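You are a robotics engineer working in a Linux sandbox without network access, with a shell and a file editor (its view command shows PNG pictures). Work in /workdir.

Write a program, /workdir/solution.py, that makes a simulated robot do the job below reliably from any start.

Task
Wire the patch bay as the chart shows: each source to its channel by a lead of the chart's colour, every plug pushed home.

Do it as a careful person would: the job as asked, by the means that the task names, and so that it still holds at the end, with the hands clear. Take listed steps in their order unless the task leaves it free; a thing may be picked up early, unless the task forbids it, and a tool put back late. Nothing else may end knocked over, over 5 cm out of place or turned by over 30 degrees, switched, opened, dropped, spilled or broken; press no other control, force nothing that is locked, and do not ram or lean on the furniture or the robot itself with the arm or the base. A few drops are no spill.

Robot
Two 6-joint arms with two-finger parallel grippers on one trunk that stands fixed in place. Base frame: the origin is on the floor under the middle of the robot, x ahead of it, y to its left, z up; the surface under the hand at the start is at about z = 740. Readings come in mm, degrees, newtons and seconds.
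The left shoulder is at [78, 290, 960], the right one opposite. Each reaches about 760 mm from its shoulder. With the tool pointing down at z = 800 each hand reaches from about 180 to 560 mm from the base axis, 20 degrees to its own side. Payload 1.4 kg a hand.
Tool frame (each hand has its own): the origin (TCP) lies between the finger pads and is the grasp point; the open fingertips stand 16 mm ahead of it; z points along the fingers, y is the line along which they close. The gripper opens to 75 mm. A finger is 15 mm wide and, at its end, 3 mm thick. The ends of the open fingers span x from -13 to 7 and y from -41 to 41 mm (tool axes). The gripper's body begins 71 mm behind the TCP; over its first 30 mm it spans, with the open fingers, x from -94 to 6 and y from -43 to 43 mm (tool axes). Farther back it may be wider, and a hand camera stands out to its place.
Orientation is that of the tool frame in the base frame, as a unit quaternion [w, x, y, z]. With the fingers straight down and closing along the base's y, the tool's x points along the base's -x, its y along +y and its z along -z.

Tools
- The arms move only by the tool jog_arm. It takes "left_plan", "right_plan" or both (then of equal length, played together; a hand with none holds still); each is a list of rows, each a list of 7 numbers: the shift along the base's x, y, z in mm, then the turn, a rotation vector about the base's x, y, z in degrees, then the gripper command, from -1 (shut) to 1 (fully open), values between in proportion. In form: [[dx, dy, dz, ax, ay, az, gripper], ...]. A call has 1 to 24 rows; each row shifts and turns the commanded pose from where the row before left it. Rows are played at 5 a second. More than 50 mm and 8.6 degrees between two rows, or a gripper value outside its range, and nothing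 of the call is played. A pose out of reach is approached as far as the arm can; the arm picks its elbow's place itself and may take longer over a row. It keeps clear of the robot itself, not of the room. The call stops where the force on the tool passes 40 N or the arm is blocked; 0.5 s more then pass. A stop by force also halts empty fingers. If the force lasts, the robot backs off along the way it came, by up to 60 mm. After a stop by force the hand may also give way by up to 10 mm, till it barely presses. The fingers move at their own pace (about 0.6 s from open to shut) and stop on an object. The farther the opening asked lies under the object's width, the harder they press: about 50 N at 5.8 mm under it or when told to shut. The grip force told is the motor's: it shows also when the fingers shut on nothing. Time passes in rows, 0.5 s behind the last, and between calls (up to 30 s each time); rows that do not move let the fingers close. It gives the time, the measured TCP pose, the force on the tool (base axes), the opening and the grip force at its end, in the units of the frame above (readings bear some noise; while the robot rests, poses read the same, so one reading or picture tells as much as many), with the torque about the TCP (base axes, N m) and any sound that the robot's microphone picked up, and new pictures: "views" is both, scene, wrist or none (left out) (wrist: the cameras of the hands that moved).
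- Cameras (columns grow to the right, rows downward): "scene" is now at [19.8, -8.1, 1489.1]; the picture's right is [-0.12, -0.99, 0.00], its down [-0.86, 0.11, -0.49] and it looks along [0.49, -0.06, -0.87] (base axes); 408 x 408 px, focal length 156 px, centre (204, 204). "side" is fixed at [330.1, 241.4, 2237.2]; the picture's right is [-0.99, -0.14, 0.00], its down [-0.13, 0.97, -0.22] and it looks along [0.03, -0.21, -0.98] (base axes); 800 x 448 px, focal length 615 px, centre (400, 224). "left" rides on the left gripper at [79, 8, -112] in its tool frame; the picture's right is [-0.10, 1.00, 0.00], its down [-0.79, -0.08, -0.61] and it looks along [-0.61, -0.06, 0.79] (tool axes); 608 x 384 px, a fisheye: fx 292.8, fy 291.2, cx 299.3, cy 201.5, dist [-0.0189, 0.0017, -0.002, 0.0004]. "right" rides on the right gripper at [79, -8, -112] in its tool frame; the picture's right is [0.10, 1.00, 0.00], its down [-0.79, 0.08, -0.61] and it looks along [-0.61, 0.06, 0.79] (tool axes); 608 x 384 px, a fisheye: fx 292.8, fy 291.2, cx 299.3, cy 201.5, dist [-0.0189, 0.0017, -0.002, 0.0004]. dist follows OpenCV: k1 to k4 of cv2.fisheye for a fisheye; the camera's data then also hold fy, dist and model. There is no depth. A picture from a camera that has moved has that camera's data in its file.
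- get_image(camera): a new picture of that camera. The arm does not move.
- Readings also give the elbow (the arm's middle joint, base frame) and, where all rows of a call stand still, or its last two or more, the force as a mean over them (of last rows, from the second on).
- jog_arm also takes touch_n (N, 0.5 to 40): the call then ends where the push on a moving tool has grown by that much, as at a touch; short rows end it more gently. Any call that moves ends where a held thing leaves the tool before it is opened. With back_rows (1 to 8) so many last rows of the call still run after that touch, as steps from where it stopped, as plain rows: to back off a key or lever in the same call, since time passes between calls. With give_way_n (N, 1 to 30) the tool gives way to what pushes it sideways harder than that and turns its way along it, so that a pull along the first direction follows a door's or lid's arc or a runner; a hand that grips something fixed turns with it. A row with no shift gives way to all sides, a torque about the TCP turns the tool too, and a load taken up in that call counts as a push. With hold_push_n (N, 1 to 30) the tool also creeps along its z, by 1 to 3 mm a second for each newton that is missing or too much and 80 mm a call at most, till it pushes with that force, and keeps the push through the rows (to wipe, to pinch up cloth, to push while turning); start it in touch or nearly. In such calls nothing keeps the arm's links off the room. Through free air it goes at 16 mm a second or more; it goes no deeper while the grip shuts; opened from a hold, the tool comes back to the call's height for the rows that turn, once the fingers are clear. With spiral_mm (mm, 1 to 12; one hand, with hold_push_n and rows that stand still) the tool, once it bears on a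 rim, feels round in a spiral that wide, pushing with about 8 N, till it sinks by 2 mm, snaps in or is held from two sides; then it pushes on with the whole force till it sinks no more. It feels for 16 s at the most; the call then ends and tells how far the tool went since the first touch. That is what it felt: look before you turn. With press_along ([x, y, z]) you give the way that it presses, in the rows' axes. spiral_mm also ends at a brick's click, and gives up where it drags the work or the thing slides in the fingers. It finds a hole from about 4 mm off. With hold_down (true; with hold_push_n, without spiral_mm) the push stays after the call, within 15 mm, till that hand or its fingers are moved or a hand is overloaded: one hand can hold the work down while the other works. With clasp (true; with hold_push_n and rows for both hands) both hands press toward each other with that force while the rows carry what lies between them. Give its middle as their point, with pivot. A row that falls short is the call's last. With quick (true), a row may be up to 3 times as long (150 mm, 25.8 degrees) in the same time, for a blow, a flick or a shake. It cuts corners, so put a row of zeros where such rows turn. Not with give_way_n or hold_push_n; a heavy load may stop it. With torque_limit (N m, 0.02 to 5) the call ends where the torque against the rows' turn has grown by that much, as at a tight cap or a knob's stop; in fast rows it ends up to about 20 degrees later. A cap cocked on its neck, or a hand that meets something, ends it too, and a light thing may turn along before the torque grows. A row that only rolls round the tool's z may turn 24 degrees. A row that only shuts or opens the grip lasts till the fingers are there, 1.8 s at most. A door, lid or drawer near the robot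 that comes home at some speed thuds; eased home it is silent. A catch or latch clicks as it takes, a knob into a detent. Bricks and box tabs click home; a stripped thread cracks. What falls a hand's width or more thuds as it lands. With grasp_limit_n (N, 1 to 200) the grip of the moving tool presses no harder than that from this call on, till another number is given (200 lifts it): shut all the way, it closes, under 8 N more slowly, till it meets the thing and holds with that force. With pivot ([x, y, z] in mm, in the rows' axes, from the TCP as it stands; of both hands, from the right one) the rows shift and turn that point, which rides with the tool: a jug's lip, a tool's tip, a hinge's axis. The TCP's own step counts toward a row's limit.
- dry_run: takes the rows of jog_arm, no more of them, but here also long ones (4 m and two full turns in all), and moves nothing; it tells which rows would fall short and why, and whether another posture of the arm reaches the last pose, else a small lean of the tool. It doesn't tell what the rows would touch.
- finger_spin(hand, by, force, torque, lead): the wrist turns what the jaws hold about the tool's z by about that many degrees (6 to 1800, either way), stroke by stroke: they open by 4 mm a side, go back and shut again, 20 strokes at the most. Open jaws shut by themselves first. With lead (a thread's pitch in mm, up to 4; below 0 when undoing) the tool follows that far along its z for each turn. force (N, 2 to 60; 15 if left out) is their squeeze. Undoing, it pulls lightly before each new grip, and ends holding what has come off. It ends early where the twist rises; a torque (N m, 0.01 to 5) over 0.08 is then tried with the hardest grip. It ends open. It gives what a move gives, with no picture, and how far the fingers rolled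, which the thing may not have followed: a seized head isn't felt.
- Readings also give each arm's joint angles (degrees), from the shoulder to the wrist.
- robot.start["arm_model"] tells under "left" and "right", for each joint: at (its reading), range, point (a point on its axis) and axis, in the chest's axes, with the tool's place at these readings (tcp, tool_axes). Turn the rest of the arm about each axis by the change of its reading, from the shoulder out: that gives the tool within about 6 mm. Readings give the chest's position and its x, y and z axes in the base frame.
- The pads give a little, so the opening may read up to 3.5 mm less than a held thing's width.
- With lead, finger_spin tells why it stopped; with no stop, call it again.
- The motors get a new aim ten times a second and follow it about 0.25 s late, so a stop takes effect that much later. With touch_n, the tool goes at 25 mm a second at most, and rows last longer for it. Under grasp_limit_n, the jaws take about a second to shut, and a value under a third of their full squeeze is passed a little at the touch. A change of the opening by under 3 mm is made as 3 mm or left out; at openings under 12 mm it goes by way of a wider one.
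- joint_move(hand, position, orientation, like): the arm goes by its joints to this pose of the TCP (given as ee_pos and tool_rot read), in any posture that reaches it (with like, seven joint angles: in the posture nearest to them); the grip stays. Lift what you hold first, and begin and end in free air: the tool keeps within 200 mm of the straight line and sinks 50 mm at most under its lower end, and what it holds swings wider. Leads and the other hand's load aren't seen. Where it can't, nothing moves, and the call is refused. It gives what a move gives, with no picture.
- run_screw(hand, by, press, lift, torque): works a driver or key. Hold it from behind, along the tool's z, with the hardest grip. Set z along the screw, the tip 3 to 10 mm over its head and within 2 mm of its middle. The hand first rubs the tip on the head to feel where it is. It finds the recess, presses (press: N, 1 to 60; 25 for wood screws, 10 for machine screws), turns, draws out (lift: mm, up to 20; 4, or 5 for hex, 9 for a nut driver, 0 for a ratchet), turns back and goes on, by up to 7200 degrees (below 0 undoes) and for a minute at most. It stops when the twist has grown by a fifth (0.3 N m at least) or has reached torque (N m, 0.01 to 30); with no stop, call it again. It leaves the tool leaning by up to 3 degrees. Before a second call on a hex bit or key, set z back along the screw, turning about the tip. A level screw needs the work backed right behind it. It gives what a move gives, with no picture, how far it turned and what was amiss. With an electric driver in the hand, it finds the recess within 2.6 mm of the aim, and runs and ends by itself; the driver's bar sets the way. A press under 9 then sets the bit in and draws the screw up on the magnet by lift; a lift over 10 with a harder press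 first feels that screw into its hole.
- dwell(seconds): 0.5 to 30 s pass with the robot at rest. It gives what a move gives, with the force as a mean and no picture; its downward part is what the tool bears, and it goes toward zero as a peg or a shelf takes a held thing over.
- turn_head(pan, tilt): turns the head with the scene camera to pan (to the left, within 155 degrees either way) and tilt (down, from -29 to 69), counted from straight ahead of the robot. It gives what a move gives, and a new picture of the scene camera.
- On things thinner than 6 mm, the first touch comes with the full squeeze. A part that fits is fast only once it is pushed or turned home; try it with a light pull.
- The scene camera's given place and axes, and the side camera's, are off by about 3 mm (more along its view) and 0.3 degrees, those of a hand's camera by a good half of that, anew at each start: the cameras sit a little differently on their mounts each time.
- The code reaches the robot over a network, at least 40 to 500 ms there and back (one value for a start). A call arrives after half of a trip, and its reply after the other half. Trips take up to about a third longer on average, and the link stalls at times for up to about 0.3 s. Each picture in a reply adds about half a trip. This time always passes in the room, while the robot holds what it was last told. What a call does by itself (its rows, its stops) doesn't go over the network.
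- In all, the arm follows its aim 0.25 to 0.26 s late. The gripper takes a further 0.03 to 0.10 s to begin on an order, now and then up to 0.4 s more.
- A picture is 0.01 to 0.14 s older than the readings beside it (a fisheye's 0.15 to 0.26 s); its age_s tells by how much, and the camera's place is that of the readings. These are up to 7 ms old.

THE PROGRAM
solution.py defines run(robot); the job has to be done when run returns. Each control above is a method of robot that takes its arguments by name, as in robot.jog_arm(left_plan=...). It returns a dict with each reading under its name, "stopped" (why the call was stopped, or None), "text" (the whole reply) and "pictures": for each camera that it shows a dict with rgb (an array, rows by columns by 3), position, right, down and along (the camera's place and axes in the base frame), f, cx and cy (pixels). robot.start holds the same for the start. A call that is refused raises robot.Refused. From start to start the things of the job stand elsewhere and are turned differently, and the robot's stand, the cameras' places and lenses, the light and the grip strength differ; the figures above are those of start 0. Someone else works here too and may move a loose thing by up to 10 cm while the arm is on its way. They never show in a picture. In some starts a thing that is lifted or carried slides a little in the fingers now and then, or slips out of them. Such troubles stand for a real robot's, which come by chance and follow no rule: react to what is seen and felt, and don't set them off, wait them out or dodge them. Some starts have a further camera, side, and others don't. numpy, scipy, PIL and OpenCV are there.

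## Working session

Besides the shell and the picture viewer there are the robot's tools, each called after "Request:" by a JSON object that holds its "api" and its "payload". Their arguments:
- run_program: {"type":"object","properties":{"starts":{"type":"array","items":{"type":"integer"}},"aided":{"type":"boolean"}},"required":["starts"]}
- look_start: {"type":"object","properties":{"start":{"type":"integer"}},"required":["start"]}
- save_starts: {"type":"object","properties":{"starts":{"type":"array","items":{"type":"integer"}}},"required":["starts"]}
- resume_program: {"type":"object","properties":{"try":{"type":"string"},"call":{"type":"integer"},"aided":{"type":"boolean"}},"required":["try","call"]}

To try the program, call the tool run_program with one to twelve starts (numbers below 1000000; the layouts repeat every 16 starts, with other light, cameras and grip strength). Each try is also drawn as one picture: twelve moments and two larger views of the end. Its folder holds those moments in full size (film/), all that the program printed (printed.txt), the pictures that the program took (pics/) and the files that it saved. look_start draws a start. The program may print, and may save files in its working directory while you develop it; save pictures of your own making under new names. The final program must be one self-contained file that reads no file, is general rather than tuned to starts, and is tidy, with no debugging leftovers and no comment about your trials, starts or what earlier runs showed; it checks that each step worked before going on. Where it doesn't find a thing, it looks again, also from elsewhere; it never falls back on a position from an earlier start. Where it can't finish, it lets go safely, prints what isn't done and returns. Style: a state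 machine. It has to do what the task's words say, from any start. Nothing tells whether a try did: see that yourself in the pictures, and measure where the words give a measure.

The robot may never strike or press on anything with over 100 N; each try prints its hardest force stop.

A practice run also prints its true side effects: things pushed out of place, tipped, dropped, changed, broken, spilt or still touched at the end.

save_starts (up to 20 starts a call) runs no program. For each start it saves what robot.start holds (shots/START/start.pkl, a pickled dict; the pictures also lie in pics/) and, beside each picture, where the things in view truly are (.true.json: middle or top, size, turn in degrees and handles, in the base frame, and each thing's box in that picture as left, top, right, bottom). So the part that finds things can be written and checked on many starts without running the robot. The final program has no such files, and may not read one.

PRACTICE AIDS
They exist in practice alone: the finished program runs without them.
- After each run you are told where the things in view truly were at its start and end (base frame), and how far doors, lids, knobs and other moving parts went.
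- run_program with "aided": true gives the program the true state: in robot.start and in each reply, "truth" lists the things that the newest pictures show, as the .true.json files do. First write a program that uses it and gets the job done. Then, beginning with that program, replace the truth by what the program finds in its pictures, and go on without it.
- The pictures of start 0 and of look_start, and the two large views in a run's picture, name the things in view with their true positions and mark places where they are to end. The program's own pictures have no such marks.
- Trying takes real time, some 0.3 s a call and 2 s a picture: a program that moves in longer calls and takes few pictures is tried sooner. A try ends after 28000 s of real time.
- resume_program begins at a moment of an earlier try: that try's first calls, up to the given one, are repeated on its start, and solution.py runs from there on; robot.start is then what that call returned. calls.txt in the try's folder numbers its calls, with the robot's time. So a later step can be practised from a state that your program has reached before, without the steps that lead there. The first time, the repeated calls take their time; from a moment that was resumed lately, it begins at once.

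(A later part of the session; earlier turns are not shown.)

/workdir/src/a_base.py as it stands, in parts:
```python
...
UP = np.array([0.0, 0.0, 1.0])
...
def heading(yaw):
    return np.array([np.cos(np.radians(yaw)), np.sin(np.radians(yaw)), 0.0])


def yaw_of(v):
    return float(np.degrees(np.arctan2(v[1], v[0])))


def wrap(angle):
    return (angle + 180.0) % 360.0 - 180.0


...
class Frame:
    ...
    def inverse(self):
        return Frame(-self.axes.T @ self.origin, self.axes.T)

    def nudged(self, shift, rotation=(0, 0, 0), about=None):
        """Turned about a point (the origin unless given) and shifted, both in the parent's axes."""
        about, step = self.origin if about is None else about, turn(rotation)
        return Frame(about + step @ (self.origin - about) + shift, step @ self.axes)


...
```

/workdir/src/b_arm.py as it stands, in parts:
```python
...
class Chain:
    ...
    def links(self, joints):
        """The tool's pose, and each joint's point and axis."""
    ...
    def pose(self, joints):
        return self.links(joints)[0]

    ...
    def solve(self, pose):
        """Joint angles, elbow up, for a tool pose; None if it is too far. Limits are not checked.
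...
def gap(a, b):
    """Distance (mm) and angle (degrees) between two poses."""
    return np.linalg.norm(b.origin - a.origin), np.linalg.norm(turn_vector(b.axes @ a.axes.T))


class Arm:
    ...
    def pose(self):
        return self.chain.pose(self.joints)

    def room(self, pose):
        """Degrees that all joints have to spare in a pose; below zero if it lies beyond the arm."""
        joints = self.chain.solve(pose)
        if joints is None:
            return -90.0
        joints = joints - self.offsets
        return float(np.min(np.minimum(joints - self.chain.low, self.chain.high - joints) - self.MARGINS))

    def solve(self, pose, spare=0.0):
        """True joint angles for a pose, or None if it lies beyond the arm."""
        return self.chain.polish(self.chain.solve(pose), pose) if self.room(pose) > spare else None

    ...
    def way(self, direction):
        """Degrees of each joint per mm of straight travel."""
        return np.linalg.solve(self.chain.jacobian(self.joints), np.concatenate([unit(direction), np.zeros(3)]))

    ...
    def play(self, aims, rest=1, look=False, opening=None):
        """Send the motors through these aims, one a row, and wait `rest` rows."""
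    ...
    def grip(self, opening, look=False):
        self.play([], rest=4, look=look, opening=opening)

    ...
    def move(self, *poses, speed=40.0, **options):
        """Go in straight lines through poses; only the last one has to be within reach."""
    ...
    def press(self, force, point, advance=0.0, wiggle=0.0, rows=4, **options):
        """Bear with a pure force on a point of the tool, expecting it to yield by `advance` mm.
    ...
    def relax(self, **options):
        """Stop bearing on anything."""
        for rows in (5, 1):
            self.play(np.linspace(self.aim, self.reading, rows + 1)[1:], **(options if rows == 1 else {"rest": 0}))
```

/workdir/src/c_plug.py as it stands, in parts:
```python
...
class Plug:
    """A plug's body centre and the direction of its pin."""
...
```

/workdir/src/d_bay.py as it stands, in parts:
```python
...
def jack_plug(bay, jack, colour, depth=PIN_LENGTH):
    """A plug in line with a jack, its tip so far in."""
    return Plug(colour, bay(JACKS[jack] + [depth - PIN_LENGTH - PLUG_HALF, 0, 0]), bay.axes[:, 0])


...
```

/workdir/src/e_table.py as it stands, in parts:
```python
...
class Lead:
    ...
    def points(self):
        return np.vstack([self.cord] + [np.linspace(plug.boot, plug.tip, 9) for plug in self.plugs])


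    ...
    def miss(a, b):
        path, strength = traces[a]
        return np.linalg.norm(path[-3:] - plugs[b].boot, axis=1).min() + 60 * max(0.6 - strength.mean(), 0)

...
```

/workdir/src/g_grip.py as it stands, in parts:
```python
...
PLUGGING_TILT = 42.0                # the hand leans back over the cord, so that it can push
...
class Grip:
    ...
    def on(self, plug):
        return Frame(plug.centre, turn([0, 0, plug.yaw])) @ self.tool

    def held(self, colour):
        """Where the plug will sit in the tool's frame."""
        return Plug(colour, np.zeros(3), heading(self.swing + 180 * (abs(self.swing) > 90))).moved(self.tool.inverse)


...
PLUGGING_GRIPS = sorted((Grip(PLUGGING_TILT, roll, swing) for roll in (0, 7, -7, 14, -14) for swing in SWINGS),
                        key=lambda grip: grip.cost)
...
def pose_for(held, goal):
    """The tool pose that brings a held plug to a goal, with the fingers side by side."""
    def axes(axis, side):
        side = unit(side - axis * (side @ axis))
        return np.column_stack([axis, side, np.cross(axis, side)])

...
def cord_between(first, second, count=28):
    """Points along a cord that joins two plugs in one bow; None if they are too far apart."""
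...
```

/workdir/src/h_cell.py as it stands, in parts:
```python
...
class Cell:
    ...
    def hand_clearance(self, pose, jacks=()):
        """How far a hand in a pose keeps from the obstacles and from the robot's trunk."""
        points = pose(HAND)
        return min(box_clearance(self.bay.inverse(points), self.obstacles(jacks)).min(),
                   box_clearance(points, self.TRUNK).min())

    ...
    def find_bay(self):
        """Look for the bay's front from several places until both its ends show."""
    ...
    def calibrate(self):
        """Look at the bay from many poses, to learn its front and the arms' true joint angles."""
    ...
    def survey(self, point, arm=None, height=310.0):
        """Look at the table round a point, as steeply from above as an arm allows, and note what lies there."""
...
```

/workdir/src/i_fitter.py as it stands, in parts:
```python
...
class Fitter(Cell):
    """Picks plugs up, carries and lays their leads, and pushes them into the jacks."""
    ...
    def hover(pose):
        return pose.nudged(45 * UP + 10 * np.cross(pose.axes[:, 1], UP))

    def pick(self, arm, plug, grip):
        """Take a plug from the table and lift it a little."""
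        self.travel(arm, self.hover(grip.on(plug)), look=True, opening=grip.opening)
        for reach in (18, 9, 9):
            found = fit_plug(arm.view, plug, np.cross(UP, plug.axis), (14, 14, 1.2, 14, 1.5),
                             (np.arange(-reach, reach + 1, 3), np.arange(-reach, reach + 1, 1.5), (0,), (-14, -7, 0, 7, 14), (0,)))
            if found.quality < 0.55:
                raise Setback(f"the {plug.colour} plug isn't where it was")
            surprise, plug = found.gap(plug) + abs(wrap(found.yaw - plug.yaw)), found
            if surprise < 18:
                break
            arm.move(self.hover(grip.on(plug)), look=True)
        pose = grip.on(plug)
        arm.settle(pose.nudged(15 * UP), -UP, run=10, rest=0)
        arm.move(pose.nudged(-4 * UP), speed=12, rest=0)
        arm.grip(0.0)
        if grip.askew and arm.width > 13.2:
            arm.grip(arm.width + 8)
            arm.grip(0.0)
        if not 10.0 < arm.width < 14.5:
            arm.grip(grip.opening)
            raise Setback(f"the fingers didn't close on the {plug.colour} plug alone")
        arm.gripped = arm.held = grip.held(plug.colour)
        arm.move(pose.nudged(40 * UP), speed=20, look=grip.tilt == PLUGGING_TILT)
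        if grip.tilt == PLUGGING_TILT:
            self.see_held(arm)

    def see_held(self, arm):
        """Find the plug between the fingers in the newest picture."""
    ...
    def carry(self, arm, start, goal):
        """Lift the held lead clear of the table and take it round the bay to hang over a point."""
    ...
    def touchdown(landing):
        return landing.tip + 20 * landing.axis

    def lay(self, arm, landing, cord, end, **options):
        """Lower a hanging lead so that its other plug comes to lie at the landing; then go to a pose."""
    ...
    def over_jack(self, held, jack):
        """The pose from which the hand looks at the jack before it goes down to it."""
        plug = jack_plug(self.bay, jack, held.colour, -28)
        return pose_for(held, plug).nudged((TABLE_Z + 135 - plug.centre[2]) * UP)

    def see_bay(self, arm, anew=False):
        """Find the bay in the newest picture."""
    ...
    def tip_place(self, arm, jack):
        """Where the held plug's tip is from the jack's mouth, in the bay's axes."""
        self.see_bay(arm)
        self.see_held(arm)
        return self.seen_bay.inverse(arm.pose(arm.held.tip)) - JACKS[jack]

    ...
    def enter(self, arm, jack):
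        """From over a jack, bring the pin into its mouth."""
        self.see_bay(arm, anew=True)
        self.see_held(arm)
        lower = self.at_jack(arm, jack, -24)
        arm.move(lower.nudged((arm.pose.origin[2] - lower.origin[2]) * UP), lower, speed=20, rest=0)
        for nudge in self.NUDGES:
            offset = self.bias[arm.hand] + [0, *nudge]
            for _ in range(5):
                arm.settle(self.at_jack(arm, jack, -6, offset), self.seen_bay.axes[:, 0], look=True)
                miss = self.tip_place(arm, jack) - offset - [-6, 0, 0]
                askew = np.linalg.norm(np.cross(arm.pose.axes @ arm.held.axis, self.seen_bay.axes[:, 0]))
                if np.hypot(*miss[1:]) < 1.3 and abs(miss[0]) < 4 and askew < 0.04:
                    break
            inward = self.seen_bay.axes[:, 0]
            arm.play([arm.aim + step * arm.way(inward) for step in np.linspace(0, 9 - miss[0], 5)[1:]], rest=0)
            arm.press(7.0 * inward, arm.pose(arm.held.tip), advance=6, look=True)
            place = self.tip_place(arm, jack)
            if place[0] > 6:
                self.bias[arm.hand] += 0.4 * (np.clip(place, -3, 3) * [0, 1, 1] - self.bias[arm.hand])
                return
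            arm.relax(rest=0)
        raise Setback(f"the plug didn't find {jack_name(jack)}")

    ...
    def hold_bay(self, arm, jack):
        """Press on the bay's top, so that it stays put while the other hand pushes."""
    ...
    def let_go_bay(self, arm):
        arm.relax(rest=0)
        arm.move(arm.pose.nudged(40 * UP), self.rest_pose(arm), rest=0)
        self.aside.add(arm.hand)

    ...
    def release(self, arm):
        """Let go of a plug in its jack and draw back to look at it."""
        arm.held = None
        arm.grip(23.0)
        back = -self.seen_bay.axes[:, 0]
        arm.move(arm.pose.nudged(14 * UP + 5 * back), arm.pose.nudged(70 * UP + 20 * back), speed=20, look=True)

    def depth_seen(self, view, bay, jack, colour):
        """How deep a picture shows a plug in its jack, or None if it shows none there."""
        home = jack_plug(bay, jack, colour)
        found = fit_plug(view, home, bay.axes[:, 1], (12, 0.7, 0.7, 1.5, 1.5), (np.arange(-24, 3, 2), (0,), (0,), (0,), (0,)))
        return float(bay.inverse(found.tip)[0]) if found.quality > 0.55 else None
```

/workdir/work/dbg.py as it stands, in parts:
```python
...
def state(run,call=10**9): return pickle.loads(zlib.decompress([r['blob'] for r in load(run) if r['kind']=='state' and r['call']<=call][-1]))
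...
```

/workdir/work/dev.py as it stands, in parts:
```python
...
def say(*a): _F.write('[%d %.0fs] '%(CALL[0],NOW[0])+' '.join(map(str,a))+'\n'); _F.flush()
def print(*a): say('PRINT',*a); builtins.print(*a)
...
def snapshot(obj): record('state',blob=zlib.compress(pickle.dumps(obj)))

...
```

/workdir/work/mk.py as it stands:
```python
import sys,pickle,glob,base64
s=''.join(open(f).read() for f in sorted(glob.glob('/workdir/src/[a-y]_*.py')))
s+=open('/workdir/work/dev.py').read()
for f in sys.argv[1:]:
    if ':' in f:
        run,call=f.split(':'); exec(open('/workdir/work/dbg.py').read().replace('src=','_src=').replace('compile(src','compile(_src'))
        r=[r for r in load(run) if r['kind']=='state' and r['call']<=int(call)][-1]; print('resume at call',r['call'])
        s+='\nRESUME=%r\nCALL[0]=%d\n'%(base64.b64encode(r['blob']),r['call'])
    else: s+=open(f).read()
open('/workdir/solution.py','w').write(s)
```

```bash
cd /workdir && grep -A14 "^\[32 " runs/012_start0/out.txt | cut -c1-210 | sed 's/_run_module_as_main\///; s/_run_code\///'; for r in 007 008; do echo == $r; cut -c1-220 runs/${r}_start0/out.txt | tail -42; done; python - <<'E'
exec(open('/workdir/work/dbg.py').read())
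c=state('012_start0'); a=c.right
p=pose_for(PLUGGING_GRIPS[0].held('red'),jack_plug(c.bay,15,'red',22)); q=a.solve(p); t,pts,h=a.chain.links(q); print(q); print(pts-jack_plug(c.bay,15,'red',22).tip); print(h)
E
```

```text
[32 107s]   r plug_in/enter/press [429.5 -41.8 821.8] [-2.9 39.4 -0.3] lag [-1.5  0.5 -2.1 -5.   3.3 -0.5] F [-9.71, -3.71, 0.87] w 12.2 PIC  
[32 107s] TIP 3 [10.6  0.4  2.5] held [-6.9  0.   2. ] pitch 2.8 yaw -0.4 q 0.67 dir [0.4 1.4] bay [467.9 -88.1 791.1] -3.5
[33 112s]   l plug_in/seat/hold_bay/move [532.1  83.4 897.6] [-93.7  24.8  -0.3] lag [ 0.3  0.7  0.5 -0.1  0.6  0.8] F [-6.7, 2.8, -1.3] w 0.0   
[34 114s]   l plug_in/seat/hold_bay/move [528.9  90.1 855.5] [-91.9  24.4  -1.7] lag [-0.2 -0.7  1.6 -3.3 -0.8  0.2] F [7.1, -2.4, 5.0] w 0.0   
[35 116s]   l plug_in/seat/hold_bay/press [527.1  85.8 849.8] [-90.4  25.2  -2.4] lag [-0.6  8.8  4.7  2.3  5.9 -0.7] F [0.1, -1.9, 24.9] w 0.0   
[36 118s]   r plug_in/seat/press [438.2 -43.5 821. ] [-3.6 40.1 -0.2] lag [ -2.9  -0.3  -3.3 -11.3   6.7  -0.7] F [-15.79, -2.28, -0.61] w 12.2 PIC  
[36 118s] TIP 3 [20.3 -0.3  4.2] held [-3.6  0.   1.8] pitch 5.2 yaw -1.2 q 0.71 dir [-1.5  6.5] bay [470.  -89.8 791.1] -3.8
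[37 120s]   r plug_in/seat/press [441.9 -44.9 821.7] [-3.6 40.5 -0.3] lag [ -4.3  -0.1  -5.  -16.1   9.5  -0.5] F [-22.8, -2.0, 0.9] w 12.2 PIC  
[37 120s] TIP 3 [22.2 -0.3  3.8] held [-3.6  0.   1.7] pitch 4.8 yaw -1.1 q 0.72 dir [-1.2  6. ] bay [471.9 -91.1 792.1] -4.0
[38 123s]   r plug_in/seat/press [452.  -45.5 821.5] [-4.1 41.5  0.3] lag [ -4.6  -1.   -5.1 -18.8  11.5  -0.6] F [-23.17, -1.88, -1.21] w 12.4 PIC  
[38 123s] TIP 3 [29.8 -0.3  2.1] held [-5.3  0.1  1.6] pitch 2.7 yaw -1.0 q 0.70 dir [-1.8  3.6] bay [472.8 -91.3 792.5] -4.1
[39 124s]   r plug_in/seat/relax [447.7 -41.4 819.3] [-2.9 40.7  0.1] lag [-0.5 -0.2  0.  -0.4  0.7 -0.2] F [-1.3, 1.0, 3.2] w 12.2   
[40 126s]   r plug_in/seat/relax [449.1 -42.3 820.2] [-2.7 41.2 -0.4] lag [-0.1 -0.1  0.1 -0.1  0.  -0. ] F [-2.6, 0.0, 2.6] w 12.2   
[41 127s]   l plug_in/seat/let_go_bay/relax [529.5  86.  857.3] [-91.   26.   -1.5] lag [ 0.1  0.8  0.1  0.2  0.5 -0.1] F [-6.6, 2.7, -0.7] w 0.0   
[42 128s]   l plug_in/seat/let_go_bay/relax [526.   88.2 856.5] [-91.4  25.1  -2.2] lag [-0.  -0.1  0.5 -0.6  0.   0. ] F [2.1, 0.3, -0.2] w 0.0   
[43 133s]   l plug_in/seat/let_go_bay/move [ 300.1  481.  1008.5] [14.9 14.5 -0.3] lag [-0.3  0.4 -0.5  0.5  0.8  0.8] F [-3.3, -2.5, -3.2] w 0.0   
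== 007
0 start t 96.6 p [ 463.3 -169.5  828.9] lag [ -2.62  -1.56  -7.68 -27.36   6.77  -0.16] tau [ -2.89  -4.68 -10.28  -6.02   1.23   0.14] F [-25.08  -1.14  -2.52] w 12.4 None 
  grid 16 0.12 [488.67 -81.75 757.  ] [ 0.88 -3.05 -1.22]
  plug [  1.46  -0.22 -10.65] [-0.24  2.06] tip [48.43 -0.42 -8.95] 0.60
  in bay: tip [ 28.74 -87.49  65.08] ang [-0.53  1.58]
1 F25 t 98.3 p [ 459.  -167.5  825.9] lag [ -2.67  -2.67  -6.74 -31.48   8.18  -0.31] tau [-2.64 -4.34 -8.38 -4.72  1.13  0.1 ] F [-19.39  -0.02  -3.99] w 12.4 stopped in row 5 (right hand): the arm was blocked; the comm
2 rest t 99.5 p [ 457.9 -167.4  825.1] lag [-0.05  0.01 -0.17  0.03  0.09  0.16] tau [-0.19 -0.71 -0.51 -0.28  0.19 -0.03] F [ 0.1   0.46 -1.39] w 12.4 None 
  grid 16 0.13 [480.31 -79.01 752.83] [ 0.95 -1.72 -0.86]
  plug [  2.14   0.05 -10.96] [-0.33  2.67] tip [49.09 -0.23 -8.77] 0.57
  in bay: tip [ 30.16 -87.59  65.35] ang [-0.55  2.4 ]
3 F12 t 101.6 p [ 461.3 -168.7  827.3] lag [ -0.99  -1.17  -3.04 -14.49   3.52   0.01] tau [-1.51 -2.64 -4.62 -2.66  0.75  0.02] F [-9.9  0.4 -2.6] w 12.4 None 
4 F22 t 103.5 p [ 464.2 -169.4  828.8] lag [ -2.05  -2.27  -5.67 -26.8    6.63   0.28] tau [-2.84 -4.08 -8.83 -5.19  1.23  0.07] F [-21.6  -0.1  -2.2] w 12.4 None 
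5 hold t 106.2 p [ 509.  -182.6  832.6] lag [  0.39  -8.59   4.49 -29.51   5.25   6.23] tau [ -2.09  -3.92 -10.35  -6.08   0.76   1.02] F [-28.02  -4.91  -0.96] w 13.2 None 
t: 106.2
left_ee_pos: [330.9, 149.2, 903.0]
left_tool_rot: [0.195, 0.62, 0.743, -0.162]
left_wrist_force: [0.1, -0.2, 0.2]
left_mean force: [0.0, -0.1, 0.01]
left_torque: [0.01, -0.01, 0.0]
left_grip_width: 0.0
left_grip_force: 36.8
left_joint angles: [22.4, 1.1, 0.0, 122.1, 39.9, 65.6, -53.6]
left_elbow: [82.9, 289.9, 1223.9]
right_ee_pos: [509.0, -182.6, 832.6]
right_tool_rot: [0.336, -0.006, 0.
  grid 3 0.02 [493.24 -71.32 766.65] [-1.87 -2.89 -1.5 ]
  plug [-4.9  -0.83 -7.92] [ 2.86 -4.99] tip [ 41.86   1.52 -12.01] 0.58
  in bay: tip [  63.98 -110.15   50.35] ang [ 4.47 -3.59]
6 after t 107.5 p [ 509.  -182.6  832.6] lag [  0.39  -8.59   4.49 -29.51   5.25   6.23] tau [ -1.71  -3.46 -10.56  -6.28   0.57   1.05] F [-29.82  -6.2    0.47] w 13.2 None 
== 008
  plug [  0.58  -0.1  -10.89] [0.19 1.76] tip [47.55  0.06 -9.45] 0.62
  in bay: tip [ -3.61 -88.71  65.56] ang [-0.11 -0.02]
24 in t 144.9 p [ 438.  -166.   825.2] lag [-0.66  1.47 -1.35  0.29 -0.45 -0.57] tau [-0.35 -0.7  -1.88 -1.08  0.1   0.03] F [-4.88 -0.73 -0.2 ] w 12.4 None 
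  grid 16 0.11 [479.4  -77.48 752.55] [ 1.15 -1.4  -0.81]
  plug [-2.37  0.14 -9.81] [0.22 2.15] tip [44.59  0.32 -8.05] 0.62
  in bay: tip [  5.88 -87.28  65.55] ang [ 0.14 -0.17]
25 runup t 148.4 p [ 425.  -166.   833.7] lag [-0.8   1.47 -1.04  0.28 -1.03 -0.62] tau [-0.16 -0.45 -1.64 -0.95  0.05 -0.02] F [-4.62 -1.06  0.18] w 12.4 None 
TRY 0 4.5
  grid 16 0.09 [479.18 -76.84 752.89] [ 1.2  -1.31 -0.82]
  plug [  0.43  -0.25 -11.07] [0.23 2.57] tip [47.38 -0.06 -8.96] 0.65
  in bay: tip [ -3.94 -88.46  73.47] ang [-0.03  0.81]
26 in t 150.9 p [ 433.  -166.8  830.2] lag [-0.85  1.23 -1.   -1.42 -0.52 -0.66] tau [-0.34 -0.42 -2.04 -1.26  0.11 -0.01] F [-6.25 -1.16  0.79] w 12.4 None 
  grid 16 0.10 [480.02 -77.55 752.6 ] [ 1.27 -1.35 -0.83]
  plug [  1.08  -0.3  -11.29] [0.51 2.75] tip [48.02  0.12 -9.04] 0.65
  in bay: tip [  3.47 -88.14  68.5 ] ang [ 0.5  -0.97]
27 runup t 154.3 p [ 424.9 -166.5  824.5] lag [-0.6   1.38 -0.84 -0.13 -0.73 -0.66] tau [-0.15 -0.43 -1.57 -0.89  0.03 -0.03] F [-4.43 -0.99  0.22] w 12.4 None 
TRY 0 -4.5
  grid 16 0.10 [478.98 -77.05 752.8 ] [ 1.19 -1.37 -0.82]
  plug [  3.08   0.19 -12.27] [0.52 2.92] tip [50.02  0.61 -9.88] 0.64
  in bay: tip [ -1.44 -88.35  63.03] ang [0.17 0.75]
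28 in t 156.8 p [ 438.6 -166.   825. ] lag [-0.74  1.5  -1.   -0.2  -0.76 -0.8 ] tau [-0.38 -0.54 -1.62 -0.92  0.11 -0.  ] F [-4.52 -0.5  -0.05] w 12.4 None 
  grid 16 0.09 [479.61 -77.7  752.48] [ 1.17 -1.49 -0.78]
  plug [ -1.27  -0.07 -10.17] [0.35 2.41] tip [45.69  0.21 -8.2 ] 0.62
  in bay: tip [  7.41 -87.4   65.24] ang [-0.05  0.  ]
29 runup t 160.3 p [ 424.2 -164.   830.5] lag [-0.83  1.45 -1.17  0.31 -1.02 -0.67] tau [-0.23 -0.4  -1.6  -0.94  0.07 -0.02] F [-4.66 -0.94  0.36] w 12.4 None 
TRY 2 2
  grid 16 0.08 [479.2  -76.69 752.91] [ 1.25 -1.29 -0.82]
  plug [ -0.87  -0.21 -10.38] [-0.01  2.08] tip [46.1  -0.23 -8.68] 0.63
  in bay: tip [ -6.19 -86.8   70.53] ang [-0.29  0.23]
30 in t 162.8 p [ 433.5 -165.8  827.8] lag [-0.61  1.4  -1.35 -0.87 -0.27 -0.46] tau [-0.34 -0.59 -1.9  -1.13  0.15 -0.07] F [-5.33 -0.74  0.16] w 12.4 None 
  grid 16 0.12 [479.86 -77.52 752.67] [ 1.19 -1.37 -0.83]
  plug [ -0.1   -0.03 -10.66] [0.32 2.13] tip [46.87  0.23 -8.91] 0.65
  in bay: tip [  2.99 -87.09  66.28] ang [ 0.37 -1.36]
31 runup t 166.3 p [ 424.6 -168.1  827.2] lag [-0.74  1.4  -0.78 -0.27 -0.94 -0.87] tau [-0.2  -0.36 -1.57 -0.91  0.06  0.02] F [-4.6  -1.07  0.43] w 12.4 None 
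TRY -2 -2
  grid 16 0.11 [479.02 -76.81 753.25] [ 1.24 -1.31 -0.79]
  plug [  1.3    0.22 -10.96] [0.41 2.33] tip [48.26  0.56 -9.05] 0.64
  in bay: tip [ -3.54 -90.26  66.31] ang [-0.11  0.21]
32 in t 168.8 p [ 435.1 -166.7  825.9] lag [-0.88  1.46 -1.03 -0.84 -0.23 -0.7 ] tau [-0.51 -0.63 -1.89 -1.07  0.2  -0.05] F [-5.35 -0.39 -0.1 ] w 12.4 None 
  grid 16 0.09 [479.83 -77.95 752.7 ] [ 1.13 -1.47 -0.83]
  plug [ -0.73  -0.03 -10.33] [0.29 2.2 ] tip [46.24  0.2  -8.52] 0.64
  in bay: tip [  4.15 -87.53  64.94] ang [ 0.44 -1.02]
[ 24.32  23.33 135.92 -17.82 108.06  21.24]
[[-426.3  -121.2   144.9 ]
 [-408.09 -112.97  185.8 ]
 [-312.84  -69.86  428.22]
 [-182.65  -10.96  220.42]
 [-112.45   20.83  187.28]
 [-116.97    6.67  136.4 ]]
[[ 0.    0.    1.  ]
 [-0.41  0.91  0.  ]
 [-0.41  0.91  0.  ]
 [-0.41  0.91  0.  ]
 [-0.71 -0.32 -0.62]
 [ 0.67 -0.04 -0.74]]
```

```bash
cd /workdir && python - <<'E'
p='src/i_fitter.py'; s=open(p).read()
s=s.replace('''        arm.move(pose.nudged(40 * UP), speed=20, look=grip.tilt == PLUGGING_TILT)
        if grip.tilt == PLUGGING_TILT:
            self.see_held(arm)
''','''        arm.move(pose.nudged(40 * UP), speed=20, rest=0)
''')
s=s.replace('''            arm.play([arm.aim + step * arm.way(inward) for step in np.linspace(0, 9 - miss[0], 5)[1:]], rest=0)
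            arm.press(7.0 * inward, arm.pose(arm.held.tip), advance=6, look=True)
''','''            arm.play([arm.aim + step * arm.way(inward) for step in np.linspace(0, 10 - miss[0], 5)[1:]], rest=0)
            arm.press(6.0 * inward, arm.pose(arm.held.tip), advance=7, look=True)
''')
open(p,'w').write(s)
E
cat > work/e11.py <<'E'
def best(c,arm,leads):
    o=[(g.cost,i,k,p,g) for i,l in enumerate(leads) for k,p in enumerate(l.plugs) for g in PLUGGING_GRIPS if arm.room(g.on(p))>2 and arm.room(c.hover(g.on(p)))>0 and c.hand_clearance(g.on(p))>5]
    o=min(o,key=lambda x:x[:3]); return leads[o[1]],o[3],o[4]
def plug_in(c,R,j,col,w):
    c.enter(R,j); c.hold_bay(c.left,j); out=[]
    for F,adv in ((8,7),(8,3),(11,1),(13,1),(15,1),(17,1),(19,1),(21,1),(23,1),(25,1),(28,1),(28,3),(28,6)):
        R.press(F*c.seen_bay.axes[:,0],R.pose(R.held.tip),advance=adv,wiggle=w if F>8 else 0,rest=2,look=True); d=c.tip_place(R,j)[0]
        tau=np.radians(R.aim-R.reading)*R.STIFFNESS; f=tau@R.way(c.seen_bay.axes[:,0])*np.pi/180*1000
        out.append('%d+%d(%.0f):%.1f'%(F,adv,f,d))
        if d>28.5: break
    R.relax(); c.let_go_bay(c.left); c.release(R); c.see_bay(R); d=c.depth_seen(R.view,c.seen_bay,j,col); c.filled[j]=col
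    say('RESULT',j,'wiggle',w,' '.join(out),'after',d)
def run(robot):
  try:
    c=Fitter(robot); c.find_bay(); c.calibrate(); say('cal',c.bay.origin,yaw_of(c.bay.axes[:,0])); R=c.right
    c.survey(c.bay([-90,60,0]),R); c.survey(c.bay([-50,20,0]),R); snapshot(c)
    lead,p,g=best(c,R,[l for l in c.leads if l.colour=='blue' and abs(c.bay.inverse(l.plugs[0].centre)[1])<190])
    c.pick(R,p,g); c.leads.remove(lead)
    land=Plug('blue',c.bay([-100,-80,7]),c.bay.axes@heading(-30)); cord=cord_between(jack_plug(c.bay,3,'blue'),land)
    c.carry(R,lead.points.mean(0),c.touchdown(land))
    c.lay(R,land,cord,c.over_jack(R.held,3),look=True); snapshot(c)
    plug_in(c,R,3,'blue',0); snapshot(c)
    c.survey(land.centre+[20,0,0],R)
    lead=min((l for l in c.leads if l.colour=='blue'),key=lambda l:l.plugs[0].gap(land)); q=lead.plugs[0]
    say('RESULT landing',c.bay.axes.T@(q.centre-land.centre),wrap(q.yaw-land.yaw))
    lead,p,g=best(c,R,[lead]); c.pick(R,p,g); c.leads.remove(lead)
    o=c.over_jack(R.held,14); R.move(R.pose.nudged((o.origin[2]-R.pose.origin[2])*UP),o,speed=25,look=True); snapshot(c)
    plug_in(c,R,14,'blue',2.5); c.survey(c.bay([-90,0,0]),R); snapshot(c)
  except Exception: say('RESULT',traceback.format_exc()[-400:])
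E
python work/mk.py work/e11.py
```

```text
(no output)
```

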